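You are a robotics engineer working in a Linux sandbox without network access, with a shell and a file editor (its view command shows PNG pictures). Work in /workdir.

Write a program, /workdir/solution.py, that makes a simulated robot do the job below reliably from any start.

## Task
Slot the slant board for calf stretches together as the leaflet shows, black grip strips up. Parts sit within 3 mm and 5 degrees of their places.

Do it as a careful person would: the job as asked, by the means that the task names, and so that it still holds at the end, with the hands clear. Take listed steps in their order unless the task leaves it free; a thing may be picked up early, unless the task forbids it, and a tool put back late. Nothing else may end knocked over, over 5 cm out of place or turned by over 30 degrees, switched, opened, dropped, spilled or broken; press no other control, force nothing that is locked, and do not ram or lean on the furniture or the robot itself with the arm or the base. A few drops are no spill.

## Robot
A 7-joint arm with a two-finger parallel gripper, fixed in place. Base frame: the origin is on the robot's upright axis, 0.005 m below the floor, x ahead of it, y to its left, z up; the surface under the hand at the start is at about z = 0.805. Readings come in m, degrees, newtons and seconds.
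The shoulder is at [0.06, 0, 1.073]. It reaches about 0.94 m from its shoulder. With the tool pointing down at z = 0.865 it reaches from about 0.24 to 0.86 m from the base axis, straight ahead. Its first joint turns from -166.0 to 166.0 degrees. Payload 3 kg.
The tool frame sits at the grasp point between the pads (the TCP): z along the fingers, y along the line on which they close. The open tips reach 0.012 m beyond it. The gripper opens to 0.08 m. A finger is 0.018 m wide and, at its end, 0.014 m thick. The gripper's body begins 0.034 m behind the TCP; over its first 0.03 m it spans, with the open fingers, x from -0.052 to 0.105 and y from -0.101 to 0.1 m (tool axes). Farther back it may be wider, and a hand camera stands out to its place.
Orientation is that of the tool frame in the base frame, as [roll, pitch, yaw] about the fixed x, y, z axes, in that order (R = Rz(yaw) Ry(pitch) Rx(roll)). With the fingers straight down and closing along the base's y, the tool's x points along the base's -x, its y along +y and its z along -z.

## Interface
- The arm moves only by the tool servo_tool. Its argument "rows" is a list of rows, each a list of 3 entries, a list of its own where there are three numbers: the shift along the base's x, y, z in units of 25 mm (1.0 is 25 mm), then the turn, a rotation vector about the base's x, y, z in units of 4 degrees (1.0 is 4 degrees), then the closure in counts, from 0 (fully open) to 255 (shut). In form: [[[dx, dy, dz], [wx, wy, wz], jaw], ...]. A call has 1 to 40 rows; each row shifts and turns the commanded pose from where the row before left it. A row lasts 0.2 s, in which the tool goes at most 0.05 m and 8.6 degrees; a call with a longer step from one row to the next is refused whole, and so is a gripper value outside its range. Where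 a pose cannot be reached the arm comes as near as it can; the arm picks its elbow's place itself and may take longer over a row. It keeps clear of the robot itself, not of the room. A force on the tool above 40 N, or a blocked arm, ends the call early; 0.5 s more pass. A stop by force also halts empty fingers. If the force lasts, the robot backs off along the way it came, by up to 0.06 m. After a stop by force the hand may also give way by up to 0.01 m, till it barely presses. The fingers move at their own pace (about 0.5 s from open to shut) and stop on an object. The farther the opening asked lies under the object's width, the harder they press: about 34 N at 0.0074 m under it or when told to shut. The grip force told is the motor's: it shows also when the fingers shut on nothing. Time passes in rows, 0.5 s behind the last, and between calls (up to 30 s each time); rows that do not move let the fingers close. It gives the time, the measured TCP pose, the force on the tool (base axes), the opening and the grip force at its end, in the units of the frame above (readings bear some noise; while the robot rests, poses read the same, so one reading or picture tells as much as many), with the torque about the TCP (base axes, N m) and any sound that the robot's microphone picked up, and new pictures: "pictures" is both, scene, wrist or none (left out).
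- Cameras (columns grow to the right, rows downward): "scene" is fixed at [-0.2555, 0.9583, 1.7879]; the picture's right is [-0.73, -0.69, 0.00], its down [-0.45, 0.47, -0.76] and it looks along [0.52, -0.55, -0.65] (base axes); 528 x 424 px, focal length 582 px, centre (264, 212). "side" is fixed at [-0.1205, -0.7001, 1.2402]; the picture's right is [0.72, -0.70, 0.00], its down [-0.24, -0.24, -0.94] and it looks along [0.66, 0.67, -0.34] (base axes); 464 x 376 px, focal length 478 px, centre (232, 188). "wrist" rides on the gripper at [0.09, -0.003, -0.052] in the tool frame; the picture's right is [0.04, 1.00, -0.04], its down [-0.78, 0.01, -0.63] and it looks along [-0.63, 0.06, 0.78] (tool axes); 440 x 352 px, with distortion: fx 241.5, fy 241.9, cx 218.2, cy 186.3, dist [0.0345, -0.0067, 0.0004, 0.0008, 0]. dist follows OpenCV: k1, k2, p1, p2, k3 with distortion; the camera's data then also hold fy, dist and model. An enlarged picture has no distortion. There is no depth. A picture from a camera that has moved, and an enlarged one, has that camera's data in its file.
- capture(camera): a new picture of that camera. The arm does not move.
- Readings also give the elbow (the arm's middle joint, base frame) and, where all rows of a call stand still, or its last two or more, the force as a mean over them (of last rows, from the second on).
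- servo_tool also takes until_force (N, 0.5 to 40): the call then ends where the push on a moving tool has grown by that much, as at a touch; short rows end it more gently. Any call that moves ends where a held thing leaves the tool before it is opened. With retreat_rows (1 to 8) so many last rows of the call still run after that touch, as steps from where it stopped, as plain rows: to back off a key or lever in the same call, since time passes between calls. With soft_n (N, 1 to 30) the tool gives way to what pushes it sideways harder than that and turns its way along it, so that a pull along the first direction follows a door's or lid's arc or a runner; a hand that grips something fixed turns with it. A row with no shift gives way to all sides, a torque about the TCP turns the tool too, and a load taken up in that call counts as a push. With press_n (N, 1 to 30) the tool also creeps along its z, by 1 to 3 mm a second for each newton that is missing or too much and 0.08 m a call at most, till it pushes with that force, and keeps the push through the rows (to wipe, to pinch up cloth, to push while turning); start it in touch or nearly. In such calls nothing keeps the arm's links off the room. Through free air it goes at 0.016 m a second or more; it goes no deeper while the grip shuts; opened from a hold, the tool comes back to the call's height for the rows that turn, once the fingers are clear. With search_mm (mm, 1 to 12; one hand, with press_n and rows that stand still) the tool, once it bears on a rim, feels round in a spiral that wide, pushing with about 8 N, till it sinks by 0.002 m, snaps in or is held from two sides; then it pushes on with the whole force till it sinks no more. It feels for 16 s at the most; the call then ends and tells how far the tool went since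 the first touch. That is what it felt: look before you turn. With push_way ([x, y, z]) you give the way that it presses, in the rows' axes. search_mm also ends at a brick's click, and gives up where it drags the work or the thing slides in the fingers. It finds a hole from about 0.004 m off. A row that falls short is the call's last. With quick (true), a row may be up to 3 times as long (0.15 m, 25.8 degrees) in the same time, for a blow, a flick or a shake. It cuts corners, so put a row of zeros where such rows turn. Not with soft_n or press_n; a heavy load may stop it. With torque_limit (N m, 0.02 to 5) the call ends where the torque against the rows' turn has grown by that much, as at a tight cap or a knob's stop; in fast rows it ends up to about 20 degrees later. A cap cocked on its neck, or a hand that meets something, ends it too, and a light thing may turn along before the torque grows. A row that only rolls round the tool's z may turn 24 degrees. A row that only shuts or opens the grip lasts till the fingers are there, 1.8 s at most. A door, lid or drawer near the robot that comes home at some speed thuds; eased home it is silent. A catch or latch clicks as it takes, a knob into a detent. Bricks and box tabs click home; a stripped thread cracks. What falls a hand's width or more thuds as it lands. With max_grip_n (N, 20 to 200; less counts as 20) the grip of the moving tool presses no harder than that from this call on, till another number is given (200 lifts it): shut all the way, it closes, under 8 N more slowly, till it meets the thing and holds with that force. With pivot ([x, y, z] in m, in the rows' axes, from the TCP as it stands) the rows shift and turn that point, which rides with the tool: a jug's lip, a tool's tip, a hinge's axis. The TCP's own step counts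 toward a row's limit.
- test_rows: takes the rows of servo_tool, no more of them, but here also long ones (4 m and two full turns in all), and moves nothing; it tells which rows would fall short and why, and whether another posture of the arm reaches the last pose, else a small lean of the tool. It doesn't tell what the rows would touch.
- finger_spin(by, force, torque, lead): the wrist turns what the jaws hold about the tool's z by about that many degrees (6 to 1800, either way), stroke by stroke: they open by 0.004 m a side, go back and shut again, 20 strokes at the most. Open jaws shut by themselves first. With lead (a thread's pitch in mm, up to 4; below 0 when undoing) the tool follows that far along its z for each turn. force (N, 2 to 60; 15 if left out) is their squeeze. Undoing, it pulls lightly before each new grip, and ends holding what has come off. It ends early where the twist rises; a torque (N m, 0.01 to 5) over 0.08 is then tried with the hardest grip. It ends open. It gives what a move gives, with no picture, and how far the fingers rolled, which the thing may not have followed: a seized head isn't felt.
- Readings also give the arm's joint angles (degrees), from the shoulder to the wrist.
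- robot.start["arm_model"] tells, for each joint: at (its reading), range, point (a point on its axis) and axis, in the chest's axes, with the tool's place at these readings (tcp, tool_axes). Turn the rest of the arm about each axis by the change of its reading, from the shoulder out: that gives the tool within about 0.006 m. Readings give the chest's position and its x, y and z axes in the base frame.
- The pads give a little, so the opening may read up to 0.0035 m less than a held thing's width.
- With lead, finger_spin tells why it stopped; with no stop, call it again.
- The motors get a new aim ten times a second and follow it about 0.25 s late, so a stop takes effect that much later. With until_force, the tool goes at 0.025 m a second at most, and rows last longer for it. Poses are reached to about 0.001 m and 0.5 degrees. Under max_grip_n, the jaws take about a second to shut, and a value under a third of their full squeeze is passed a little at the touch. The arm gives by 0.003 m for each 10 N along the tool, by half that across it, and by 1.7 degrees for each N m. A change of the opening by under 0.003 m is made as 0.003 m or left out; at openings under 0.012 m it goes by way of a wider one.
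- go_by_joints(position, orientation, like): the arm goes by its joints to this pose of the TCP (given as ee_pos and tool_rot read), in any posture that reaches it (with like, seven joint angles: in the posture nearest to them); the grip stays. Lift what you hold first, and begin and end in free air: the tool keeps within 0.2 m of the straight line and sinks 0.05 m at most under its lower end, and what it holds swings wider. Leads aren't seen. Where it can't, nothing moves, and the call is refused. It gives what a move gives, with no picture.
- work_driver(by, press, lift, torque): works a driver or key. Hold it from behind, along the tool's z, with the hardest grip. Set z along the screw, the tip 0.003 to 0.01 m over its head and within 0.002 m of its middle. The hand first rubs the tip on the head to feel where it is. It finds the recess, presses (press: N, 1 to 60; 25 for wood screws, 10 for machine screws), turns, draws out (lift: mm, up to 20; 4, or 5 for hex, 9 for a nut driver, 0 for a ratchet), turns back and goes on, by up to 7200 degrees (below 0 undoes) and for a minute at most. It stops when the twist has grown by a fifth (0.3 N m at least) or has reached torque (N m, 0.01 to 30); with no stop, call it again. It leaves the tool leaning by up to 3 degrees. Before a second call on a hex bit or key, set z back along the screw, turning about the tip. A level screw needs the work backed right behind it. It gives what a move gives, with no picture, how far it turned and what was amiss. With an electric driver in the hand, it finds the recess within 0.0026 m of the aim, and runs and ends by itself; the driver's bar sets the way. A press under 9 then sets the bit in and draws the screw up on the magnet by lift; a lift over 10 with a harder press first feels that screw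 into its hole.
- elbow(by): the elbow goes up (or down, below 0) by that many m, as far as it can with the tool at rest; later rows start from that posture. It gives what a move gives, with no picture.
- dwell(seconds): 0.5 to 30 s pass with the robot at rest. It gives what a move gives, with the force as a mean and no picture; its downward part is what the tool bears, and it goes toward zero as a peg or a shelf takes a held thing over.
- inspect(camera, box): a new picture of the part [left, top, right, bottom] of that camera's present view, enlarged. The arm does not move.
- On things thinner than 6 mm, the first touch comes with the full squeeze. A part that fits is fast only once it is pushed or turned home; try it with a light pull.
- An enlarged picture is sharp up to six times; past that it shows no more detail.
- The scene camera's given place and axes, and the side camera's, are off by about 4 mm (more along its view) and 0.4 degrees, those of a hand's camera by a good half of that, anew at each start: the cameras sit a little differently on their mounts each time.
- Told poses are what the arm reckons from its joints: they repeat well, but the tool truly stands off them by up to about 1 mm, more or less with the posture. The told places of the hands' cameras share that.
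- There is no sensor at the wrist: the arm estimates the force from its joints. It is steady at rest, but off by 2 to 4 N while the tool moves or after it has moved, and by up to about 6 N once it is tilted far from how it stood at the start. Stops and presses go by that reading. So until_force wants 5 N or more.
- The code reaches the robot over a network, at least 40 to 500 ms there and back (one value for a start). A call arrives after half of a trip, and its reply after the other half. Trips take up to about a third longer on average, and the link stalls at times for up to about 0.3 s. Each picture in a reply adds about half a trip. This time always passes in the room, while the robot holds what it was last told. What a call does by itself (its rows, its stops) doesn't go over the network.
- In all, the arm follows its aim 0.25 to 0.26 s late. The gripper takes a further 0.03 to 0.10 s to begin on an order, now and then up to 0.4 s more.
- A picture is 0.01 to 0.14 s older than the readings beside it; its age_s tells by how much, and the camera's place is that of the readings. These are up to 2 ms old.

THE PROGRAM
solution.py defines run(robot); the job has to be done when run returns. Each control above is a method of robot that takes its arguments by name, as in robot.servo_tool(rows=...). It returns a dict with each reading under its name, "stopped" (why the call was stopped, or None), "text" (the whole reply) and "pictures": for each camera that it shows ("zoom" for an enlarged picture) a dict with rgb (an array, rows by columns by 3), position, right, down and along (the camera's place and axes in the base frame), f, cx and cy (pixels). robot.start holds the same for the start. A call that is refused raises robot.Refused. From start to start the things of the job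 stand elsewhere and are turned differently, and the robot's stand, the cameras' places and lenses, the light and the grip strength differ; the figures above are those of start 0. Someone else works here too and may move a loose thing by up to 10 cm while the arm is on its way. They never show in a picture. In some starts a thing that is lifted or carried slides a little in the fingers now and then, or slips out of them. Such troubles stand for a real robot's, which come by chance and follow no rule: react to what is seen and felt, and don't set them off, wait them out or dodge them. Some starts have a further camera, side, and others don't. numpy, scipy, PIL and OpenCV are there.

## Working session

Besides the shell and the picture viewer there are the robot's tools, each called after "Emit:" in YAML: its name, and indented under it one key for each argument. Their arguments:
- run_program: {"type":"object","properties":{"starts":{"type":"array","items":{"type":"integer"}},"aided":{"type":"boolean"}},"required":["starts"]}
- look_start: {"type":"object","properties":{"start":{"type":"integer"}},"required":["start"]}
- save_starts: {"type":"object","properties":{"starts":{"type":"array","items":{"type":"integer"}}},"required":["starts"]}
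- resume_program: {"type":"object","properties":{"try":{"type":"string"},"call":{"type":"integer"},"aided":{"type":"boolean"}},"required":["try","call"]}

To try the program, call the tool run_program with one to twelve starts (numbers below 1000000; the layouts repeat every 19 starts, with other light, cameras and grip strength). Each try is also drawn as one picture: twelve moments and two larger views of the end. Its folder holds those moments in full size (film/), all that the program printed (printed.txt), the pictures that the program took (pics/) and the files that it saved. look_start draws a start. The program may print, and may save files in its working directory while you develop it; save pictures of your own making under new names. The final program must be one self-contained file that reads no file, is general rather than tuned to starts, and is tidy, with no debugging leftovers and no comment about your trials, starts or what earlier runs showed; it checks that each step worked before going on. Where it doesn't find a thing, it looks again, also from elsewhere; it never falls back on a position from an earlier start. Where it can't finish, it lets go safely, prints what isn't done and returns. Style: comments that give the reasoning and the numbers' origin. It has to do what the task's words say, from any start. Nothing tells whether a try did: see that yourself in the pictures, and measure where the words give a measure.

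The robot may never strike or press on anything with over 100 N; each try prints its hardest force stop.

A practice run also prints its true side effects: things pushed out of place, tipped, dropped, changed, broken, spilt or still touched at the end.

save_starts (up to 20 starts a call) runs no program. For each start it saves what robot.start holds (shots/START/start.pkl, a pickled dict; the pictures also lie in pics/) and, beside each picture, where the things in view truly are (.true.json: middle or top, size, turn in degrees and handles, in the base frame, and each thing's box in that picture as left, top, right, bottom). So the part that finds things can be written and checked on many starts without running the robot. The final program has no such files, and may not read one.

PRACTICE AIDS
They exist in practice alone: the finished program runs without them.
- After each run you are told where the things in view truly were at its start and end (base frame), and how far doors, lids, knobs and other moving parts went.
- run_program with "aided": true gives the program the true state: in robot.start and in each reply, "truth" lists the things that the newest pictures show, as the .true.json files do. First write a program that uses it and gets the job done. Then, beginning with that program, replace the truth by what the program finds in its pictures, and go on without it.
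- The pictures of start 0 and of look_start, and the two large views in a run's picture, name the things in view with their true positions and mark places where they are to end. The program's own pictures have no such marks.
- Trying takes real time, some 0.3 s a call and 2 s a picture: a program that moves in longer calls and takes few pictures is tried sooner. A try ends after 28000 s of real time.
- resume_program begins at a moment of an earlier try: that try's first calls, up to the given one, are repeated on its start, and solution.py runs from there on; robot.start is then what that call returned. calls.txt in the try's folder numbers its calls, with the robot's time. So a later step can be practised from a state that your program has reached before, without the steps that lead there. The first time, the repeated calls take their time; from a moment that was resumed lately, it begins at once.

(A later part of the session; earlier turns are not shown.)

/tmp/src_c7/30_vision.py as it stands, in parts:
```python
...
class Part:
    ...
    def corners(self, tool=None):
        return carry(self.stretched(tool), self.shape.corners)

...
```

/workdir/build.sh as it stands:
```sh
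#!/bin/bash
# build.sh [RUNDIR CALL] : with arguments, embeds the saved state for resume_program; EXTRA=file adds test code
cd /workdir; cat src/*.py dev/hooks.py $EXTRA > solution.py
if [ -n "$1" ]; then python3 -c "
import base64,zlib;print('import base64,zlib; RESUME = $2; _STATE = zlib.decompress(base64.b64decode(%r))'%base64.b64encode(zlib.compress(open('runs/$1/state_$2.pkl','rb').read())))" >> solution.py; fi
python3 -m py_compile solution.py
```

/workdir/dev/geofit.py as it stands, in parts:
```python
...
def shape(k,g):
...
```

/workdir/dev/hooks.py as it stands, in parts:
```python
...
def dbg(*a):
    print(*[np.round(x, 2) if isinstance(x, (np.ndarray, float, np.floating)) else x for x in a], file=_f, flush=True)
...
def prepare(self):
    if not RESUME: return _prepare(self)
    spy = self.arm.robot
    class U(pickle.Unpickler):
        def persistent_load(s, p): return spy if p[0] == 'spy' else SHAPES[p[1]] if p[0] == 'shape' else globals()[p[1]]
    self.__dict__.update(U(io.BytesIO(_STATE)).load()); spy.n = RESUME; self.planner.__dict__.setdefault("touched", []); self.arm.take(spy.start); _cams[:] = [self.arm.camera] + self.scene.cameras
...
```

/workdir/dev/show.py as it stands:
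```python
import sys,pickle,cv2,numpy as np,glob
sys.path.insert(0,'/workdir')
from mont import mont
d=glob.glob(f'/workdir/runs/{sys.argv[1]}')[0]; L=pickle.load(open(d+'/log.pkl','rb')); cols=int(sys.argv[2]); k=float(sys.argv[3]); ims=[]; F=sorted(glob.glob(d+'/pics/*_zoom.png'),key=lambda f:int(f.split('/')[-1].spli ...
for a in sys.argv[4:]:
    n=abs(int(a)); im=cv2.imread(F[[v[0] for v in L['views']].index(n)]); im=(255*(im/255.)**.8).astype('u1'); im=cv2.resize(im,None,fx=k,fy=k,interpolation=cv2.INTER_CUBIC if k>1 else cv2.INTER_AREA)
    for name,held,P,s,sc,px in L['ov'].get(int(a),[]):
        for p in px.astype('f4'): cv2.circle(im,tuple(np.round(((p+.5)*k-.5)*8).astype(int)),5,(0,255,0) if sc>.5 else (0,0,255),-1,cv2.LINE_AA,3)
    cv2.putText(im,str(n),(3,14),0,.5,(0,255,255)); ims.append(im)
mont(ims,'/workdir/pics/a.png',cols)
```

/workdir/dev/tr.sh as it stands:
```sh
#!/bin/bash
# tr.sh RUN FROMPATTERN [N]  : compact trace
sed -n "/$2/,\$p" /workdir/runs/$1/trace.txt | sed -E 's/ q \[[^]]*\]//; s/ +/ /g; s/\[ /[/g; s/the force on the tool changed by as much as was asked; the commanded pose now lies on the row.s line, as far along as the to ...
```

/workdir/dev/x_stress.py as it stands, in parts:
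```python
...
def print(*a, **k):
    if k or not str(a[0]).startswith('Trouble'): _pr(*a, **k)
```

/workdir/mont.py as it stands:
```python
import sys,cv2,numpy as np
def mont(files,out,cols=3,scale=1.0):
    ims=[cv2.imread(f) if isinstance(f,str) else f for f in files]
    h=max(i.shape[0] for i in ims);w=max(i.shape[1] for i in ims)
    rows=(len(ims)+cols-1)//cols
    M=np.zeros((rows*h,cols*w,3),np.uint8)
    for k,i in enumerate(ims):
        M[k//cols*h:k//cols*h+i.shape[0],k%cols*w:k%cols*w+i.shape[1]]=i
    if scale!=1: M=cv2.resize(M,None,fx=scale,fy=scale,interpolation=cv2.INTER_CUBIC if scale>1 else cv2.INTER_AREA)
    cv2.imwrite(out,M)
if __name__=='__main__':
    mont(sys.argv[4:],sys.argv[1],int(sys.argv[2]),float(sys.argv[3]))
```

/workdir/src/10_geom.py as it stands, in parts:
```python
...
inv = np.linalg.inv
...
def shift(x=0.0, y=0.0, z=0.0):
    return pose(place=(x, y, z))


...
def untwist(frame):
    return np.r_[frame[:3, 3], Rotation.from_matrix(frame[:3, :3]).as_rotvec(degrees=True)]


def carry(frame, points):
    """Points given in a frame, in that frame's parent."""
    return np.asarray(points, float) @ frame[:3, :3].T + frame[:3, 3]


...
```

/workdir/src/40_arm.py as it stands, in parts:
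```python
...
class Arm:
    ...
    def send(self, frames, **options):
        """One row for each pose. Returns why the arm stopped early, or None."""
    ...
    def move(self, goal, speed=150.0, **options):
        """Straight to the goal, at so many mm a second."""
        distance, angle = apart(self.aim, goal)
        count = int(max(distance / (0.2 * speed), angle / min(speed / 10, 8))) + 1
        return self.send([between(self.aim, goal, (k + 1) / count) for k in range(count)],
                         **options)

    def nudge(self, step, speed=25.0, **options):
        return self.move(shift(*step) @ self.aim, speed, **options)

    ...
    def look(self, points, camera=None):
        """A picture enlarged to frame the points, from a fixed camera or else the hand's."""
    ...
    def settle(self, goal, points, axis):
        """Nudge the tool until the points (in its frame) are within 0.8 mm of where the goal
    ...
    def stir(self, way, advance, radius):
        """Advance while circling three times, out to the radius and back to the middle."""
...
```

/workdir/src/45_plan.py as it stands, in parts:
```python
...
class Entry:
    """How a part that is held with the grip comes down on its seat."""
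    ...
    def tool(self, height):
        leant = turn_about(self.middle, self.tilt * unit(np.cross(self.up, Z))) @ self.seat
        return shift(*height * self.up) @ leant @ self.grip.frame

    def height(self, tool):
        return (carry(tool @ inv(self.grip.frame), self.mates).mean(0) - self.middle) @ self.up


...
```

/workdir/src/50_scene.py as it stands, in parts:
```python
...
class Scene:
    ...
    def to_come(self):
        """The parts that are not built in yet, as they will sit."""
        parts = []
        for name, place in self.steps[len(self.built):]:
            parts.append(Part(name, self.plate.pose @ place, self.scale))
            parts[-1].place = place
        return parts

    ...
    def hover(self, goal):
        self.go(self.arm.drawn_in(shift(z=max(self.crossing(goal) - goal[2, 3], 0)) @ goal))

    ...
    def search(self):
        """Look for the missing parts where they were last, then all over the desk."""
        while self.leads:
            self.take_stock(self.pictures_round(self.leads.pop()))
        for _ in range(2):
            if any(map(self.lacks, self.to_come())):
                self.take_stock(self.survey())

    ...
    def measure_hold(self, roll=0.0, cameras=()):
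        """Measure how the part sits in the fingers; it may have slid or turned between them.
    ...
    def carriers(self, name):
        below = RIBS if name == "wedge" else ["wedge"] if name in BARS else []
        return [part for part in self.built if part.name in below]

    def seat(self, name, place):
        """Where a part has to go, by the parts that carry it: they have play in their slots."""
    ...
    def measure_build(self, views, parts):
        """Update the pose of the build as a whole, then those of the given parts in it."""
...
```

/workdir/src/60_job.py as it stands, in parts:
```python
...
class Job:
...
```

```bash
cd /workdir; for s in 126 129; do echo == $s; n=$(grep -n "TROUBLE the wedge is not home" runs/035_start$s/trace.txt | head -1 | cut -d: -f1); head -$n runs/035_start$s/trace.txt | tac | sed '/^grip wedge/q' | tac | tr -s ' ' | sed -E 's/ q \[[^]]*\]//; s/the force on the tool changed by as much as was asked; the commanded pose is now the measured one/TOUCH/; s/ lag.*//' | cut -c1-150; done
```

```text
== 126
grip wedge [-0. -0. 13. 0. 0. 0.] roll 0 w 12.63 28.63 30.2 [ 59.42 788.69 889.55 -102.27 19.32 -4.24 0. ] None
 #157 t281 12 [472.2 668.7 932.3] F [1.8, -1.1, 0.8] w 29.0 0.0
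track wedge 0.95 [ 0.02 -0.21 0.09 0.01 -0.05 0.03] [158]
 #159 t283 9 {'until_force': 9} [461.5 679.2 890.9] F [0.8, -2.3, -0.1] w 29.0 0.1
 #160 t284 2 [461.5 679.2 890.8] F [0.7, -2.2, -0.3] w 12.5 27.2
 #161 t286 3 [461.2 679.6 921.1] F [0.4, -0.8, -1.7] w 12.5 27.0
===== wedge 3 held 161 cpu 40
 #162 t293 36 [ 380.2 493. 1108.5] F [2.3, -0.5, -2.5] w 12.5 27.2
hold 0.92 [0.92] [ 0.1 -0.05 -0.13 0.01 0.06 -0.02] [163]
 #164 t295 6 [ 348. 469.8 1011.4] F [1.6, 0.2, -2.9] w 12.5 27.2
 #166 t297 5 [ 411.6 517.4 1011.1] F [0.6, -1.1, -2.5] w 12.5 27.5
build 0.75 [-0.06 0.02 0.29 0. -0. 0. ] [165, 167]
 tall rib 0.81 [ 0.95 -0.22 0.04 0.17 0.15 0.04]
 low rib 0.88 [-0. 0.21 -0.18 -0.26 -0.05 -0.72]
 #168 t298 2 [ 379.1 493.8 1031.4] F [1.2, -0.9, -3.3] w 12.5 27.0
 #169 t300 2 [ 379.3 493.4 1014. ] F [0.9, -2.2, -3.2] w 12.5 26.7
hold 0.9 [0.96, 0.83, 0.89] [-0.52 -0.2 -0.26 -0.07 -0.23 0.06] [170, 171, 172]
 #173 t301 2 {'until_force': 12} [ 379.5 493.6 1005.1] F [2.0, -1.0, -2.7] w 12.5 27.2
 #174 t302 4 {'until_force': 7} [379.7 493.1 993.9] F [1.1, -1.3, -3.0] w 12.5 27.0
settled [-0.31 -0.03 91.66 -0.38 -0.11 92.12] aim 90.93 stop 0.0 0.0
 #175 t308 26 [379.8 493.3 990.4] F [1.9, -2.2, -1.7] w 12.5 27.3
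stirred [-0.11 0.12 87.75 -0.29 -0.01 88.95] aim 87.43 stop 0.0 0.0
 #176 t312 14 {'until_force': 7} [379.5 493.1 951. ] F [0.3, -2.3, 0.5] w 12.5 27.1
 #177 t317 26 [379.7 493.3 947.4] F [0.3, -0.9, 0.2] w 12.5 26.8
stirred [-0.48 0.03 45.16 -0.55 -0.09 45.62] aim 43.24 stop 0.0 0.0
 #178 t319 7 {'until_force': 7} [379.3 493.7 946.7] F [1.2, 0.1, -1.1] w 12.5 26.8 stopped in row 3: the force on the tool changed by as much as was a
 #179 t324 26 [378.7 494.8 945.2] F [-2.3, -0.3, 4.4] w 12.5 27.4
stirred [-2.18 0.28 42.82 -2.29 0.3 43.53] aim 39.68 stop 0.0 0.0
 #180 t326 29 {'until_force': 7} [379.1 494.3 945.4] F [-0.6, -1.8, -0.6] w 12.5 27.3 stopped in row 4: the force on the tool changed by as much as wa
lowered [-1.74 0.2 43.3 -1.78 0.13 43.51] aim 43.4 stop 0.0 0.0
 #181 t332 26 [379.1 494.1 944.9] F [-1.5, 1.7, 4.8] w 12.5 27.8
 #182 t333 30 {'until_force': 7} [378.1 495.1 943.9] F [0.1, 2.4, -1.8] w 12.5 27.4 stopped in row 5: the force on the tool changed by as much as was 
lowered [-2.68 -0.21 41.39 -2.82 0.01 42.34] aim 41.86 stop 0.0 0.0
 #183 t339 26 [378.9 494.4 944.4] F [-1.7, 1.4, 4.8] w 12.5 26.8
 #184 t340 29 {'until_force': 7} [378.7 494.6 944.1] F [-1.9, 1.8, -1.8] w 12.5 26.8 stopped in row 4: the force on the tool changed by as much as was
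lowered [-2.53 0.01 42.41 -2.45 -0.11 41.88] aim 42.15 stop 0.0 0.0
 #185 t346 26 [378.8 494.4 944.2] F [-1.8, 1.6, 6.1] w 12.5 27.0
 #186 t348 29 {'until_force': 9} [377. 497.1 941.1] F [-1.8, 0.1, -0.8] w 12.5 26.9 stopped in row 7: the force on the tool changed by as much as was 
lowered [-5.25 -0.04 39. -5.28 0.03 39.21] aim 39.11 stop 0.0 0.0
 #187 t354 26 [376.9 497.3 940.9] F [-1.0, 0.9, 3.4] w 12.5 27.8
 #188 t356 27 {'until_force': 9} [375.4 499.4 938.1] F [-1.0, 0.1, -3.1] w 12.5 26.9 stopped in row 6: the force on the tool changed by as much as was
lowered [-7.84 0.05 35.73 -7.95 0.13 36.43] aim 36.08 stop 0.0 0.0
 #189 t361 26 [375.1 499.7 936.5] F [-2.1, -1.3, 0.9] w 12.5 27.0
 #190 t364 25 {'until_force': 11} [375.2 499.6 927.8] F [1.4, -0.6, 0.5] w 12.5 27.2 stopped in row 10: the force on the tool changed by as much as wa
lowered [-8.43 0.2 25.84 -8.42 0.08 25.8 ] aim 25.82 stop 0.0 0.0
 #191 t370 26 [375.4 499.9 927.2] F [-0.4, -2.3, 2.5] w 12.5 27.0
 #192 t371 19 {'until_force': 11} [375.5 500. 927. ] F [1.4, -3.0, -1.6] w 12.5 27.0 stopped in row 5: the force on the tool changed by as much as was
lowered [-8.57 0.63 25.04 -8.57 0.46 25. ] aim 25.02 stop 0.0 0.0
 #193 t377 26 [375.2 500.1 926.4] F [-0.7, -2.4, 4.1] w 12.5 27.1
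 #194 t379 18 {'until_force': 11} [375.3 500.3 926.3] F [1.2, -3.4, 0.8] w 12.5 26.6 stopped in row 5: the force on the tool changed by as much as was
lowered [-8.93 0.51 24.34 -8.93 0.59 24.3 ] aim 24.32 stop 0.0 0.0
 #195 t385 26 [375.6 500.3 925.9] F [-2.0, -2.8, 6.4] w 12.5 27.0
 #196 t387 2 [375.6 499.9 926.2] F [0.0, -2.1, -0.7] w 22.6 0.1
 #197 t388 5 [367.2 511.7 965.4] F [1.5, -0.4, -1.2] w 22.6 0.1
===== wedge 3 197 cpu 41
 #198 t390 6 [ 408.2 544. 1072.9] F [1.7, -1.2, -1.7] w 80.0 0.1
 #200 t392 6 [ 317.7 481.1 1072.8] F [1.8, -1.5, -2.0] w 80.0 0.1
build 0.66 [-0.9 0.3 0.26 0. -0.01 0.04] [199, 201]
 tall rib 0.72 [ 1.12 -0.49 0.06 0.49 0.14 -0.62]
 low rib 0.79 [-0.01 -0.2 0.09 -0.07 -0.11 -0.85]
 wedge 0.36 [ 1.62 -0.68 -0.48 0.06 0.03 -0.9 ]
 #202 t394 7 [374.5 500.6 983.6] F [0.2, -1.0, -1.4] w 0.0 21.5
 #203 t398 21 {'until_force': 10} [374.4 500.6 953.6] F [0.7, -1.6, 0.9] w 0.0 21.4 stopped in row 14: the force on the tool changed by as much as was
pressed [ 10.4 -0.13 -27.29 0.38 0.28 0.04]
 #204 t399 3 [373.9 500.5 998.3] F [1.5, -0.6, 0.0] w 0.0 20.9
 #205 t401 6 [ 405. 547.4 1072.9] F [-0.1, -0.5, -1.0] w 79.8 0.1
 #207 t403 6 [ 317.3 480.6 1073. ] F [0.3, -1.5, -1.6] w 79.8 0.1
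build 0.76 [ 0.33 0.11 -0.19 0. -0.01 -0.01] [206, 208]
 tall rib 0.81 [ 1.15 -0.23 -0.02 0.75 0.11 -0.7 ]
 low rib 0.77 [-0.03 -0.19 0.39 0.1 -0.17 -0.98]
 wedge 0.24 [-0.04 0.08 0.25 0.18 0.02 -0.62]
 #209 t405 7 [374.3 500.2 983.6] F [1.5, -1.6, 0.2] w 0.0 21.5
 #210 t408 21 {'until_force': 10} [374.4 500.7 953.3] F [2.4, -1.3, 0.5] w 0.0 20.9 stopped in row 14: the force on the tool changed by as much as was
pressed [ 9.87 -0.06 -27.3 0.06 0.27 -0.18]
 #211 t410 3 [374. 500.3 998.1] F [1.4, -1.4, -1.4] w 0.0 21.1
 #212 t412 6 [ 405.4 546.1 1073.3] F [2.1, -0.3, -0.9] w 80.0 0.1
 #214 t413 6 [ 316.9 480.3 1073. ] F [1.6, -0.2, -1.5] w 80.0 0.1
build 0.78 [ 0.11 -0.19 -0.09 0. -0. 0.01] [213, 215]
 tall rib 0.78 [ 1.22 -0.31 -0.01 0.78 0.12 -0.75]
 low rib 0.8 [-0.08 -0.3 0.7 0.16 -0.21 -0.9 ]
 wedge 0.25 [ 0.49 0.37 0.07 0.24 0.01 -0.49]
TROUBLE the wedge is not home
== 129
grip wedge [-0. -0. 13. 0. 0. 0.] roll 0 w 11.18 27.18 71.0 [ 8.87 734.61 878.08 -91.34 19.72 -0.55 0. ] None
 #158 t281 11 [787.9 98.2 921.2] F [-1.0, -0.1, 0.8] w 27.3 0.0
track wedge 0.93 [-0.02 0.09 0.07 -0. 0.01 -0.02] [159]
 #160 t284 10 {'until_force': 9} [785.9 113.7 878.7] F [-1.6, 0.5, 0.6] w 27.3 0.1
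 #161 t285 2 [786. 113.6 878.9] F [-1.4, 0.4, 1.1] w 11.1 24.3
 #162 t287 3 [785.9 113.4 908.6] F [-1.4, 0.7, -0.7] w 11.1 24.0
===== wedge 3 held 162 cpu 40
 #163 t294 36 [ 606.8 5.2 1094.4] F [-0.7, -0.7, -2.0] w 11.1 23.4
hold 0.83 [0.83] [-0. -0.06 0.19 0. -0.07 -0.01] [164]
 #165 t296 6 [566.8 11.6 988.7] F [-0.6, -0.1, -0.4] w 11.1 23.9
 #167 t298 4 [646.6 -0.1 988.8] F [0.2, 0.7, -1.3] w 11.1 23.4
build 0.78 [ 0.41 0.26 0.52 0. -0. -0. ] [166, 168]
 tall rib 0.82 [0.15 0.08 0.02 0.39 0.07 0.26]
 low rib 0.75 [-0.04 0.12 -0.03 0.09 -0.08 -0.07]
 #169 t299 2 [ 606.4 5.5 1009.3] F [0.4, -0.3, -0.5] w 11.1 23.9
 #170 t300 2 [606.6 5.9 991. ] F [-0.4, -0.8, -1.3] w 11.1 24.1
hold 0.87 [0.78, 0.82, 0.9] [ 0.03 0.05 -0. 0.01 -0.22 -0.09] [171, 172, 173]
 #174 t302 2 {'until_force': 12} [606.7 5.6 982.9] F [0.1, -1.0, -1.0] w 11.1 24.1
 #175 t303 4 {'until_force': 7} [606.8 5.3 970.5] F [0.6, -0.1, -0.5] w 11.1 23.3
settled [ 0.14 0.1 80.39 0. 0.6 81.28] aim 80.66 stop 0.0 0.0
 #176 t309 26 [606.5 5.3 967.7] F [-1.9, -0.2, 0.0] w 11.1 24.3
stirred [ 0.1 -0.15 77.71 -0.01 0.04 78.39] aim 77.16 stop 0.0 0.0
 #177 t312 13 {'until_force': 7} [606.6 6.1 933. ] F [0.2, 0.5, 4.2] w 11.1 24.1
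 #178 t318 26 [606.2 5.6 928.2] F [0.6, -2.0, 1.6] w 11.1 24.3
stirred [-0.5 -0.3 38.7 -0.47 -0.24 38.5 ] aim 38.05 stop 0.0 0.0
 #179 t319 6 {'until_force': 7} [606.3 6.6 927.3] F [0.4, -0.1, 1.4] w 11.1 23.8 stopped in row 3: the force on the tool changed by as much as was ask
 #180 t325 26 [606.7 6.5 926.4] F [-2.2, 0.7, 10.4] w 11.1 24.3
stirred [-1.12 0.07 36.41 -1.23 0.13 37.09] aim 32.66 stop 0.0 0.0
 #181 t326 25 {'until_force': 7} [606.8 7.4 924.5] F [0.6, 2.2, -0.3] w 11.1 23.9 stopped in row 5: the force on the tool changed by as much as was as
lowered [-2.11 0.03 34.63 -2.18 0.09 35.09] aim 34.86 stop 0.0 0.0
 #182 t332 26 [606.4 6.7 924.6] F [0.1, 3.3, 5.6] w 11.1 24.0
 #183 t333 24 {'until_force': 7} [606.5 6.8 924.5] F [-0.1, 2.0, 1.0] w 11.1 24.0 stopped in row 3: the force on the tool changed by as much as was as
lowered [-1.56 -0.34 34.76 -1.6 -0.1 34.99] aim 34.87 stop 0.0 0.0
 #184 t339 26 [606.8 6.6 924.1] F [-2.5, 3.1, 6.9] w 11.1 23.8
 #185 t341 24 {'until_force': 7} [606.7 7.6 922.9] F [-0.4, 2.6, 0.8] w 11.1 23.8 stopped in row 5: the force on the tool changed by as much as was as
lowered [-2.38 -0.26 33.16 -2.42 -0.02 33.39] aim 33.27 stop 0.0 0.0
 #186 t346 26 [607. 6.6 922.8] F [-0.7, 3.2, 5.5] w 11.1 23.8
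 #187 t348 23 {'until_force': 9} [606.9 7.6 922. ] F [1.5, 3.2, -0.2] w 11.1 23.9 stopped in row 5: the force on the tool changed by as much as was as
lowered [-2.15 0.06 31.89 -2.29 0.08 32.78] aim 32.34 stop 0.0 0.0
 #188 t354 26 [607.1 6.9 921.9] F [0.1, 2.7, 7.7] w 11.1 23.8
 #189 t355 23 {'until_force': 9} [607. 6.7 922. ] F [-0.6, 1.2, 2.9] w 11.1 23.9 stopped in row 4: the force on the tool changed by as much as was ask
lowered [-1.62 0.29 32.38 -1.63 0.31 32.4 ] aim 32.39 stop 0.0 0.0
 #190 t361 26 [607. 6. 921.9] F [-2.7, 0.8, 9.4] w 11.1 23.8
 #191 t362 23 {'until_force': 11} [606.9 6.3 921.9] F [0.3, 3.1, 3.3] w 11.1 24.0 stopped in row 5: the force on the tool changed by as much as was as
lowered [-1.13 0.29 32.16 -1.16 0.35 32.39] aim 32.27 stop 0.0 0.0
 #192 t368 26 [606.8 6.1 921.7] F [0.1, 1.7, 8.4] w 11.1 23.7
 #193 t370 23 {'until_force': 11} [607. 6.1 921.6] F [0.4, 0.2, 2.1] w 11.1 23.6 stopped in row 4: the force on the tool changed by as much as was ask
lowered [-0.94 0.38 31.86 -0.98 0.4 32.09] aim 31.97 stop 0.0 0.0
 #194 t376 26 [606.7 5.8 921.5] F [-0.8, 2.2, 9.0] w 11.1 24.6
 #195 t377 23 {'until_force': 11} [606.9 5.9 921.5] F [-0.3, 1.3, 3.5] w 11.1 23.8 stopped in row 5: the force on the tool changed by as much as was a
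lowered [-0.73 0.44 31.75 -0.77 0.23 31.99] aim 31.87 stop 0.0 0.0
 #196 t383 26 [606.9 6. 921.4] F [-2.3, 0.9, 8.3] w 11.1 24.1
 #197 t384 2 [606.8 6. 921.4] F [-1.2, -0.5, 1.0] w 21.3 0.0
 #198 t386 5 [609.3 20.2 961.1] F [-0.7, -0.1, 2.0] w 21.3 0.0
===== wedge 3 198 cpu 40
 #199 t388 7 [ 666.6 15.8 1065.2] F [-0.7, -0.4, 0.8] w 80.1 0.0
 #201 t390 6 [ 557.5 34.2 1064.8] F [0.2, -0.1, 0.4] w 80.1 0.0
build 0.62 [ 0.44 0.51 -0.26 0. 0. -0.5 ] [200, 202]
 tall rib 0.59 [-0.1 0.25 0.02 0. 0.04 -0.18]
 low rib 0.7 [-0.46 0.39 0.02 0.02 -0.08 -0.89]
 wedge 0.35 [-0.98 -0.98 0.52 -0.05 0.02 0.85]
 #203 t393 8 [607.5 12.8 971.8] F [0.1, -1.2, -0.3] w 0.0 18.4
 #204 t395 21 {'until_force': 10} [608.3 11.6 950.7] F [-1.0, -1.7, 3.1] w 0.0 17.9 stopped in row 10: the force on the tool changed by as much as was
pressed [ 14.06 -0.71 -35.63 -0.1 -0. -0.01]
 #205 t396 3 [607.7 13.1 995.6] F [-0.8, -0.4, 0.6] w 0.0 18.9
 #206 t398 6 [ 666. 16.4 1064.4] F [-0.2, 0.7, 2.2] w 80.1 0.1
 #208 t400 6 [ 557. 33.6 1065.6] F [0.7, 0.1, 0.2] w 80.1 0.0
build 0.63 [-1.29 -0.59 -0.79 0. -0.01 -0.01] [207, 209]
 tall rib 0.75 [-0.16 0.56 0.01 0.42 0.05 -0.18]
 low rib 0.64 [-0.31 0.62 0.28 -0.28 -0.06 -0.36]
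 wedge 0.17 [ 2. -0.1 0.89 0.01 0.05 0.28]
 #210 t403 8 [607.5 14.5 971.5] F [1.7, -0.8, 1.4] w 0.0 19.1
 #211 t406 21 {'until_force': 10} [607.7 13.2 950.8] F [-1.1, -4.0, 2.9] w 0.0 19.2 stopped in row 10: the force on the tool changed by as much as was
pressed [ 14.51 -0.36 -36.29 0.35 -0.11 0.12]
 #212 t407 3 [607.6 15.4 995. ] F [-0.3, -0.5, 0.0] w 0.0 18.8
 #213 t408 6 [ 666.9 18.9 1064.8] F [-0.5, -0.3, 2.8] w 80.1 0.0
 #215 t410 6 [ 557.6 35.3 1063.7] F [-0.1, 0.7, 0.4] w 80.1 0.1
build 0.66 [ 0.15 -0.17 0.12 0. -0.01 0.01] [214, 216]
 tall rib 0.76 [-0.19 0.77 -0.11 0.78 0.08 -0.12]
 low rib 0.68 [-0.36 0.81 0.54 -0.6 -0.05 -0.01]
 wedge 0.18 [ 0.1 -0.08 0.15 0.05 0.02 -0.21]
TROUBLE the wedge is not home
```

```bash
cd /workdir; for s in 120 122 125; do echo == $s; grep -B4 -A2 -E "stopped in row.*(above|too much|N;|N\))|force stop|of [0-9]+ N" runs/035_start$s/trace.txt | tr -s ' ' | sed -E 's/ q \[[^]]*\]//; s/the force on the tool changed by as much as was asked; the commanded pose is now the measured one/TOUCH/; s/ lag.*//' | cut -c1-260; done
```

```text
== 120
== 122
== 125
```

```bash
cd /workdir; python3 dev/show.py 035_start126 3 1.0 170 -199 -201 && cp pics/a.png pics/b.png; python3 dev/show.py 035_start129 3 1.0 171 -200 -202; python3 -c "
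import cv2,numpy as np
a=cv2.imread('pics/a.png');b=cv2.imread('pics/b.png');w=max(a.shape[1],b.shape[1])
f=lambda x:np.pad(x,((0,0),(0,w-x.shape[1]),(0,0)))
cv2.imwrite('pics/a.png',np.r_[f(b),f(a)])"; cat > dev/slot.py <<'EOF'
import re,glob,sys,collections
C=collections.defaultdict(collections.Counter)
for f in sorted(glob.glob('/workdir/runs/0*/trace.txt')):
    r=f.split('/')[-2]
    if r<sys.argv[1]: continue
    name=None; cur=None
    for l in list(open(f))+['===== x 0']:
        if l.startswith('====='):
            if cur:
                n=sum(x[0]=='l' for x in cur); C[name][n]+=1
                if n>1 and name.startswith(sys.argv[2]): print(r,name,' '.join(cur))
            name=re.sub(r' held.*| \d+ cpu.*','',l[6:].strip()); name=name.strip(); name=name if 'wedge' in name else name[:-2]; cur=None
        elif l.startswith('settled'): cur=[]
        elif cur is not None and re.match(r'(stirred|lowered) ',l) and 'aim' in l:
            v=[float(x) for x in re.search(r'\[([^\]]*)\]',l)[1].split()]; cur.append('%s%.0f(%.1f)'%(l[0],(v[2]+v[5])/2,v[0]))
for k,v in C.items(): print(k,sorted(v.items()))
EOF
python3 dev/slot.py 015 wedge; for s in 120 122 125; do grep -i "stopped" runs/035_start$s/trace.txt | grep -v -E "changed by as much|left the tool" | tr -s ' ' | cut -c1-330; done
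```

```text
015_start16 wedge 2 s83(-0.2) s41(-0.8) s21(-1.4) l3(-0.8) l1(-0.6)
015_start16 wedge 3 s82(-0.4) s40(-1.6) s21(-1.5) l2(-1.4) l1(-1.1)
015_start4 wedge 2 s84(-0.2) s42(0.4) s41(-0.5) l40(-1.1) l28(-0.4) l20(0.1) l1(0.4)
015_start4 wedge 3 s84(1.4) s67(1.4) s41(0.6) l41(0.3) l22(0.5) l1(1.1)
018_start12 wedge 2 s87(-0.8) s44(-0.2) s38(-1.0) l8(-1.1) l3(-0.6) l0(0.1)
018_start15 wedge 2 s77(-0.1) s38(-0.8) s32(-1.2) l20(-1.1) l4(-1.4) l2(-0.5)
018_start15 wedge 3 s78(-0.2) s60(-0.2) s32(-0.8) l2(-0.8) l-0(0.2)
018_start18 wedge 2 s82(0.2) s41(0.3) s35(0.3) l20(0.1) l1(0.2)
018_start18 wedge 3 s81(0.2) s42(-0.3) s35(-0.1) l25(0.5) l2(-0.1)
018_start22 wedge 2 s80(-0.4) s40(-0.1) s34(0.3) l3(0.3) l1(0.3)
018_start22 wedge 3 s78(0.4) s40(0.6) s33(1.1) l20(0.4) l2(0.3) l0(0.9)
018_start25 wedge 2 s81(0.5) s65(0.6) s31(-0.2) l23(-0.0) l2(0.2) l0(0.4)
018_start25 wedge 3 s80(-0.0) s60(0.4) s20(0.2) l12(0.3) l1(0.4)
018_start26 wedge 3 s78(-1.4) s39(-0.7) s32(-1.5) l22(-1.2) l5(-0.9) l3(-1.1) l1(-0.3)
019_start0 wedge 2 s87(-0.1) s50(-0.2) s41(-0.7) l32(-1.2) l32(-2.1) l32(-2.0) l31(-2.2) l30(-2.6) l29(-1.9) l25(-0.5) l15(-1.5)
019_start0 wedge 2 s87(-0.3) s44(-0.6) s23(-0.3) l22(-0.8) l1(-0.3)
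019_start16 wedge 2 s82(0.1) s40(0.0) s20(-0.1) l2(0.1) l0(0.5)
019_start16 wedge 3 s82(-0.2) s40(-0.9) s20(-1.0) l5(-0.7) l1(-0.7)
019_start9 wedge 3 s81(-0.1) s41(0.3) s34(-0.0) l21(-0.2) l2(0.4)
020_start21 wedge 2 s89(0.2) s45(-0.3) s41(-1.9) l41(-2.4) l2(-0.6) l-0(0.2)
020_start30 wedge 2 s82(-1.2) s40(-0.8) s20(-0.5) l16(-0.7) l1(-0.7)
020_start32 wedge 2 s88(-0.5) s44(-0.7) s22(-1.4) l19(-1.4) l14(-1.9) l10(-2.1) l5(-1.3) l2(-1.1)
020_start39 wedge 2 s89(0.3) s46(0.1) s44(-1.9) l44(-1.1) l44(-0.5) l43(-0.7) l43(-0.7) l42(-1.4) l40(-1.3) l40(-0.7) l39(-1.0)
020_start39 wedge 2 s88(0.3) s46(0.2) s44(-1.2) l44(-1.4) l43(-1.0) l42(-1.2) l42(-1.0) l42(-0.9) l41(-0.2) l41(-0.1) l41(0.2)
020_start39 wedge 2 s89(0.3) s45(0.2) s45(-0.1) l45(-0.3) l45(-0.6) l45(-0.3) l45(-0.2) l45(-0.8) l45(-0.6) l45(0.1) l45(0.1)
020_start39 wedge 2 s89(-0.2) s46(-0.7) s45(-1.5) l45(-1.2) l44(-1.2) l43(-1.7) l42(-1.9) l41(-1.8) l39(-1.9) l39(-1.3) l39(-1.3)
020_start39 wedge 2 s89(0.4) s45(0.4) s44(-0.6) l44(-0.5) l44(0.2) l43(-0.0) l42(-0.1) l42(-0.2) l42(0.5) l41(0.5) l41(0.7)
020_start43 wedge 2 s85(0.9) s44(1.2) s38(0.9) l13(0.9) l1(0.7)
020_start48 wedge 2 s81(0.6) s41(-0.3) s22(0.0) l20(0.7) l0(-0.1)
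020_start55 wedge 2 s77(0.0) s38(0.2) s35(-1.0) l34(-1.5) l28(-1.2) l28(-1.0) l27(-0.8) l27(-0.9) l-1(2.1)
022_start39 wedge 2 s89(0.3) s55(0.2) s40(0.1) l23(-0.4) l0(-0.4)
022_start39 wedge 3 s89(0.1) s44(-0.6) s38(-0.6) l22(-0.4) l1(-0.6)
022_start58 wedge 2 s89(0.5) s44(0.3) s37(0.1) l24(0.6) l1(0.4)
022_start61 wedge 2 s84(0.0) s42(-0.2) s34(-0.1) l20(-0.3) l0(0.1)
022_start64 wedge 2 s78(-0.4) s38(-0.6) s20(-0.5) l20(-0.5) l0(-0.4)
022_start64 wedge 3 s77(-0.4) s39(-0.5) s32(-0.6) l20(-0.8) l0(-0.7)
022_start67 wedge 2 s82(0.6) s41(0.2) s22(-0.3) l3(-0.1) l1(-0.1)
022_start70 wedge 2 s89(-0.7) s44(-0.3) s41(-1.0) l30(-1.5) l28(-2.8) l27(-3.0) l26(-3.7) l25(-3.5) l2(0.2) l-0(0.7)
022_start70 wedge 3 s88(-0.2) s45(-1.4) s42(-1.6) l39(-2.8) l30(-1.4) l26(-1.0) l25(-1.2) l25(-1.5) l24(-2.0) l24(-1.9) l23(-1.4)
022_start73 wedge 2 s82(0.2) s40(-0.2) s20(-1.1) l3(-0.9) l0(-0.6)
024_start101 wedge 2 s79(-0.2) s69(-0.4) s49(-0.3) l39(0.0) l32(-0.1) l22(-0.5) l2(0.4)
024_start103 wedge 3 s81(-0.0) s40(-0.1) s20(-0.5) l2(-0.3) l1(-0.1)
024_start104 wedge 2 s80(0.3) s65(-0.2) s34(-0.9) l22(-0.8) l18(-0.5) l9(-1.4) l3(-0.8) l1(0.0)
024_start105 wedge 2 s81(0.5) s41(-0.1) s34(-0.2) l20(-0.1) l2(-0.4)
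027_start106 wedge 3 s82(0.1) s40(0.3) s34(0.5) l20(0.5) l0(0.6)
027_start107 wedge 2 s88(0.1) s44(-0.0) s42(-1.2) l42(-1.9) l2(-0.4) l1(-0.1)
027_start109 wedge 2 s86(-0.7) s45(0.4) s22(0.6) l22(0.6) l1(0.6)
027_start109 wedge 3 s86(1.3) s44(0.6) s38(0.1) l23(0.4) l1(0.8)
028_start113 wedge 2 s82(0.2) s42(-0.4) s41(-2.0) l21(-0.2) l1(0.0)
028_start113 wedge 3 s83(-0.1) s42(-0.7) s40(-1.6) l40(-1.7) l39(-1.6) l9(-0.2) l1(-0.0)
028_start114 wedge 2 s88(-0.1) s44(0.4) s40(0.0) l32(-1.0) l30(-1.5) l7(-0.4) l3(0.5) l1(1.3)
028_start114 wedge 3 s88(0.0) s45(-0.1) s36(-0.7) l22(-0.4) l11(-0.1) l3(-0.3) l1(0.1)
028_start116 wedge 2 s89(0.3) s69(0.1) s41(-1.2) l41(-1.2) l40(-0.8) l39(-1.3) l38(-1.3) l37(-1.4) l37(-0.9) l37(-0.6) l37(-0.7)
028_start116 wedge 2 s89(-0.6) s46(-0.3) s37(-1.5) l37(-1.5) l37(-1.0) l37(-1.1) l37(-1.1) l36(-0.9) l34(-1.7) l30(0.2) l28(-0.1)
028_start116 wedge 2 s88(-0.2) s43(0.2) s22(0.0) l4(-0.6) l2(-0.1)
028_start116 wedge 3 s88(0.1) s43(-0.1) s37(-0.4) l4(-0.2) l1(0.3)
035_start120 wedge 2 s81(0.5) s40(-0.3) s22(-0.3) l19(-0.5) l-1(-0.1)
035_start120 wedge 3 s81(0.6) s41(0.0) s35(-0.2) l21(-0.5) l2(-0.7)
035_start122 wedge 2 s81(0.5) s40(-0.1) s21(0.2) l18(0.0) l3(0.1) l1(0.5)
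035_start124 wedge 2 s82(0.2) s41(-0.0) s38(-1.7) l38(-2.2) l38(-2.1) l37(-1.2) l8(-0.5) l2(0.7) l-0(0.9)
035_start126 wedge 3 s88(-0.1) s45(-0.5) s43(-2.2) l43(-1.7) l42(-2.7) l42(-2.5) l39(-5.2) l36(-7.8) l26(-8.4) l25(-8.6) l24(-8.9)
035_start128 wedge 2 s86(0.3) s44(0.5) s36(0.2) l23(0.3) l2(0.6)
035_start129 wedge 3 s78(0.1) s39(-0.5) s37(-1.1) l35(-2.1) l35(-1.6) l33(-2.4) l32(-2.1) l32(-1.6) l32(-1.1) l32(-0.9) l32(-0.7)
tall rib [(1, 51), (2, 9), (8, 3)]
low rib [(1, 46), (2, 8), (3, 1), (5, 1)]
wedge 2 [(1, 20), (2, 20), (3, 6), (4, 2), (5, 3), (6, 2), (7, 1), (8, 8)]
wedge 3 [(1, 32), (2, 13), (3, 2), (4, 3), (8, 3)]
heel bar [(1, 51)]
slat [(1, 224), (2, 1)]
 #194 t331 15 {'press_n': 5} [544.4 219. 841.6] F [0.0, 0.6, 0.8] w 0.0 0.2 q [ 18 19 5 130 -3 29 -17] stops so far: 1, the hardest at 52 N stopped in row 9: the force on the tool passed its limit at 52 N (the readings are from after the stop); the commanded pose is now the measured one lag [0. 0. 0.] [-0. -0. -0.]
 #278 t564 2 [559.3 49.8 831.9] F [-0.8, 2.1, 0.7] w 25.2 43.0 q [ 17 17 -10 136 7 25 -25] stops so far: 1, the hardest at 87 N stopped in row 1: the force on the tool passed its limit at 87 N (the readings are from after the stop); the commanded pose is now the measured one lag [0. 0. 0.] [-0. -0. -0.]
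 #198 t362 2 [639.2 49.2 835. ] F [-0.2, -1.8, 0.2] w 25.4 37.8 q [ -6 27 10 120 -8 33 -41] stops so far: 1, the hardest at 40 N stopped in row 2: the force on the tool passed its limit at 40 N (the readings are from after the stop); the commanded pose is now the measured one lag [0. 0. 0.] [-0. -0. -0.]
```

View /workdir/pics/a.png

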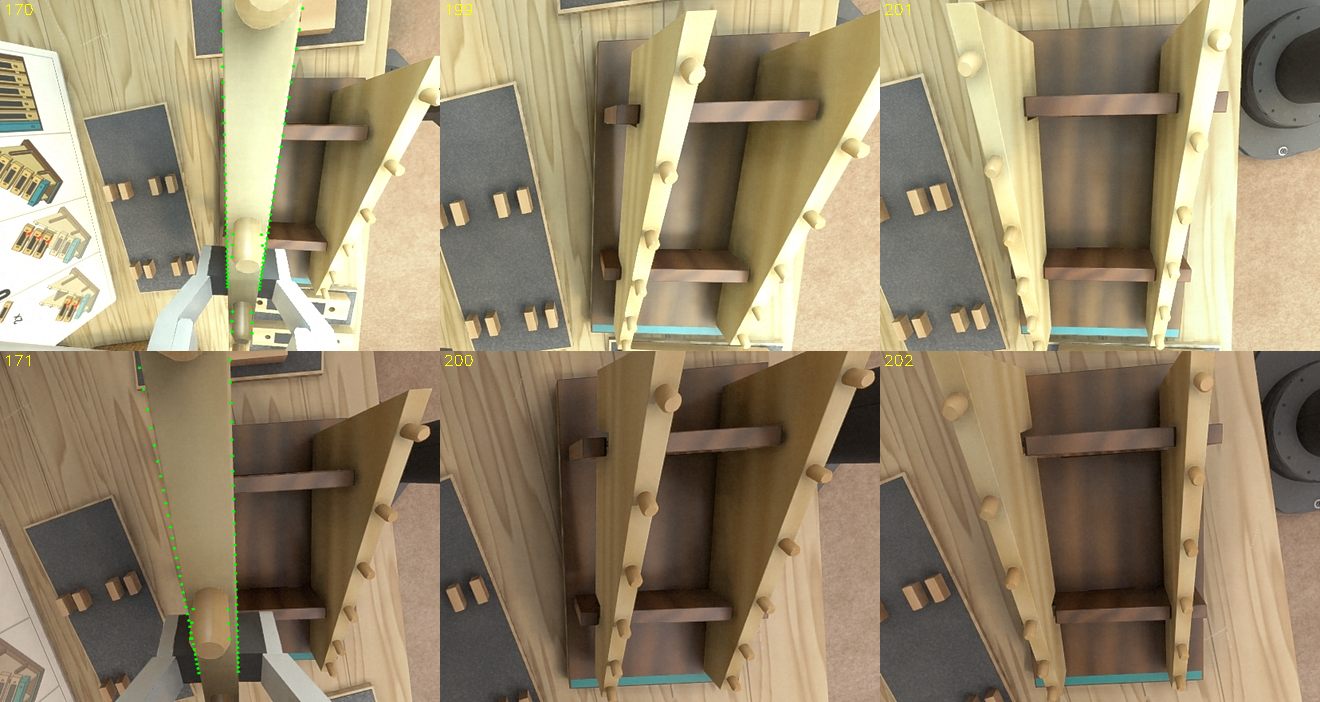

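```bash
cd /workdir; grep -H "passed its limit" runs/0*/trace.txt | tr -s ' ' | sed -E 's/ q \[[^]]*\]//; s/runs.//; s/.trace.txt//; s/stops so far.*stopped//; s/\(the readings.*//; s/the force on the tool passed its limit//' | cut -c1-170; dev/tr.sh 035_start122 '#274 ' 12 170;  dev/tr.sh 035_start122 '#275 ' 8 170; dev/tr.sh 035_start125 '#195 ' 6 170; dev/tr.sh 035_start120 '#190 ' 9 200; cat runs/035_start122/calls.txt | sed -n 278,280p | cut -c1-300
```

```text
022_start61: #240 t436 2 [ 577.1 -230. 845.6] F [-0.2, -0.5, 3.2] w 25.9 28.6  in row 2:  at 40 N 
024_start104: #239 t433 16 [ 499.9 -464.6 1062.7] F [-1.5, 4.6, 0.8] w 27.5 0.1  in row 14:  at 40 N 
024_start104:TROUBLE the arm stopped on its way (stopped in row 14:  at 40 N 
024_start104: #246 t448 15 [ 499.6 -463. 1063.7] F [-1.3, 4.6, 2.8] w 27.5 0.1  in row 14:  at 67 N 
024_start104:TROUBLE the arm stopped on its way (stopped in row 14:  at 67 N 
024_start104: #253 t462 16 [ 502. -465.7 1061.3] F [0.5, 4.2, 0.9] w 27.5 0.1  in row 15:  at 68 N 
024_start104:TROUBLE the arm stopped on its way (stopped in row 15:  at 68 N 
024_start104: #260 t477 16 [ 498.8 -463. 1064.2] F [-1.5, 4.3, 2.6] w 27.1 0.0  in row 14:  at 117 N 
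024_start104:TROUBLE the arm stopped on its way (stopped in row 14:  at 117 N 
024_start104: #267 t492 15 [ 499.3 -463. 1063.8] F [-0.4, 3.6, 0.3] w 27.5 0.0  in row 14:  at 44 N 
024_start104:TROUBLE the arm stopped on its way (stopped in row 14:  at 44 N 
024_start104: #274 t506 16 [ 499.4 -463.4 1064.1] F [-0.3, 2.7, 0.5] w 27.3 0.1  in row 14:  at 40 N 
024_start104:TROUBLE the arm stopped on its way (stopped in row 14:  at 40 N 
035_start120: #194 t331 15 {'press_n': 5} [544.4 219. 841.6] F [0.0, 0.6, 0.8] w 0.0 0.2  in row 9:  at 52 N 
035_start122: #278 t564 2 [559.3 49.8 831.9] F [-0.8, 2.1, 0.7] w 25.2 43.0  in row 1:  at 87 N 
035_start125: #198 t362 2 [639.2 49.2 835. ] F [-0.2, -1.8, 0.2] w 25.4 37.8  in row 2:  at 40 N 
 #275 t560 16 [559.6 50.9 876.2] F [2.1, 1.7, 1.5] w 41.7 0.0 lag [-0. -0.3 -0.4] [0.1 0.2 -0.1]
track heel bar 0.81 [-0.19 0.34 -0.22 0. 0.04 0.01] [276]
 #277 t563 10 {'until_force': 9} [559.4 50.7 831. ] F [1.3, 0.9, -0.4] w 41.7 0.1 lag [-0. -0.7 -0.4] [0.1 0.2 -0.1]
 #278 t564 2 [559.3 49.8 831.9] F [-0.8, 2.1, 0.7] w 25.2 43.0 stops so far: 1, the hardest at 87 N stopped in row 1: the force on the tool passed its limit at 87 N (the 
 #279 t566 3 [559.5 50.1 862. ] F [2.0, 0.8, -1.4] w 25.2 43.1 stops so far: 1, the hardest at 87 N lag [0.3 0.3 0.1] [-0. -0. -0.]
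===== heel bar 4 held 279 cpu 56
 #280 t570 19 [281.4 420.3 1025.7] F [0.4, -0.7, -0.4] w 25.2 43.2 stops so far: 1, the hardest at 87 N lag [0.2 0.3 0.2] [0.4 0.2 -0.2]
hold 0.81 [0.81] [-0.46 0.05 -0.12 0. -0.01 0.02] [281]
 #195 t359 15 [639.4 49.8 880. ] F [-0.3, -0.4, 0.7] w 41.5 0.2 lag [0.2 0.3 0.1] [-0. 0.2 0.3]
track heel bar 0.92 [-0.02 -0.01 -0.17 -0. 0.01 -0.01] [196]
 #197 t361 10 {'until_force': 9} [639.1 49.3 834.5] F [-0.6, -0.8, 0.3] w 41.5 0.1 lag [-0. -0.1 -0.3] [-0. 0. 0.]
 #198 t362 2 [639.2 49.2 835. ] F [-0.2, -1.8, 0.2] w 25.4 37.8 stops so far: 1, the hardest at 40 N stopped in row 2: the force on the tool passed its limit at 40 N (the
 #199 t364 3 [639.1 49.3 865.1] F [-0.8, -1.1, -1.0] w 25.4 38.2 stops so far: 1, the hardest at 40 N lag [-0.1 0.1 0.1] [-0.1 0.1 -0. ]
===== heel bar 4 held 199 cpu 43
 #190 t314 8 [542.1 264.5 987.5] F [-0.6, 0.6, -1.4] w 79.9 0.1 lag [0.1 0.1 1. ] [0.2 -0.1 0.2]
track low rib 0.85 [-0.33 -0.39 -0.19 0.16 0.03 -0. ] [189, 191]
DRAG low rib [511.44 209.28 823.18] [67.61 18.12 0. ] [24.87 497.69 840.96 20.13 0. -0. 0. ]
 #192 t324 20 [511.6 209.3 886.1] F [1.0, -0.8, -1.5] w 0.0 26.7 lag [0.2 0. 0.1] [-0. 0.3 -0. ]
 #193 t328 18 {'until_force': 6} [511.7 209.1 841.5] F [0.2, 0.2, -0.4] w 0.0 27.2 stopped in row 17: TOUCH lag [0. 0. 0.] [0. 0. 0.]
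 #194 t331 15 {'press_n': 5} [544.4 219. 841.6] F [0.0, 0.6, 0.8] w 0.0 0.2 stops so far: 1, the hardest at 52 N stopped in row 9: the force on the tool passed its limit at 52 N (the readings are from
 #195 t332 5 [543.9 218.9 886. ] F [0.6, -0.4, -1.7] w 0.0 0.2 stops so far: 1, the hardest at 52 N lag [-0.7 -0.3 -0.6] [0.1 0.1 -0.1]
===== low rib 1 195 cpu 70
 #196 t336 15 [629.5 173.5 985.2] F [0.2, -0.6, -0.7] w 0.0 0.0 stops so far: 1, the hardest at 52 N lag [-0.1 -0.5 -0.4] [0.1 0.1 0.2]
278 564.5 s servo_tool
279 565.9 s servo_tool
280 570.5 s servo_tool
```

```bash
cd /workdir; cat > dev/x_gate.py <<'EOF'

def ellipse(arm, entry, advance, rx, ry):
    rows = np.arange(1, 27); k = np.interp(rows, [1, 24, 26], [0.45, 1, 0]); d = np.interp(rows, [0, 2, 20], [0, 0.4 * advance, advance])
    a = np.radians(45 * rows)
    return arm.send([shift(*(entry.seat[:3, :3] @ v)) @ arm.aim for v in np.c_[rx * k * np.cos(a), ry * k * np.sin(a), -d]])
def trial(self, dx, dy, method, look):
    arm, scene = self.arm, self.scene
    entry, views = self.entry(), []
    if look:
        for side in (-1, 1):
            arm.move(shift(*40 * side * entry.seat[:3, 1]) @ shift(z=entry.gates[0] + 20) @ entry.seat @ entry.grip.frame, 100)
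            views.append(arm.look(scene.plate.corners()))
        scene.measure_build(views, scene.carriers('wedge'))
    entry = self.entry(); arm.move(entry.tool(entry.gates[0] + 40)); arm.move(entry.tool(entry.gates[0] + 22), 60)
    before = scene.held.pose; scene.measure_hold(self.move.grip.roll, scene.cameras)
    dbg('   turned', untwist(inv(before) @ scene.held.pose)[4])
    entry = self.entry(); entry = Entry(scene.to_come()[0], entry.seat @ shift(dx, dy), entry.grip, 'x'); up = entry.up
    clear = entry.gates[0] + 1.5; g = entry.gates[1]
    arm.move(entry.tool(clear + 12), 25); arm.move(entry.tool(clear), 20)
    arm.settle(entry.tool(clear), carry(inv(entry.grip.frame), entry.mates), up)
    arm.stir(-up, 3.5, 1.8)
    for _ in range(3):
        if entry.height(arm.aim) > g + 5: arm.nudge((g + 1 - entry.height(arm.aim)) * up, 15, until_force=7)
    def at(): return ((carry(arm.pose @ inv(entry.grip.frame), entry.mates) - carry(entry.seat, entry.mates)) @ entry.seat[:3, :3]).mean(0) + (dx, dy, -g)
    h0, f0 = at(), arm.force[2]
    ellipse(arm, entry, min(entry.height(arm.aim) - g + 2, 5), *method)
    h1, f1 = at(), arm.force[2]
    arm.nudge(-4 * up, 8)
    h2 = at()
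    dbg('TRIAL', dx, dy, method, h0.round(1), 'h1 %.1f h2 %.1f x2 %.1f' % (h1[2], h2[2], h2[0]), 'F', f0, f1, arm.force[2])
    arm.nudge((entry.gates[0] + 20 - entry.height(arm.aim)) * up, 25)
def work(self):
    self.prepare(); scene = self.scene
    scene.hover(self.entry().tool(0)); scene.measure_hold()
    for k, (dx, dy, m) in enumerate(TRIALS): trial(self, dx, dy, m, True)
    scene.held = None
    return True
Job.work = work
TRIALS = [(dx, 0, m) for dx in (0, -1.2, 1.2, -2.4, 2.4) for m in ((1.8, 1.8), (4.5, 1.8))]
EOF
EXTRA=dev/x_gate.py ./build.sh 035_start126 161
```

```text
(no output)
```

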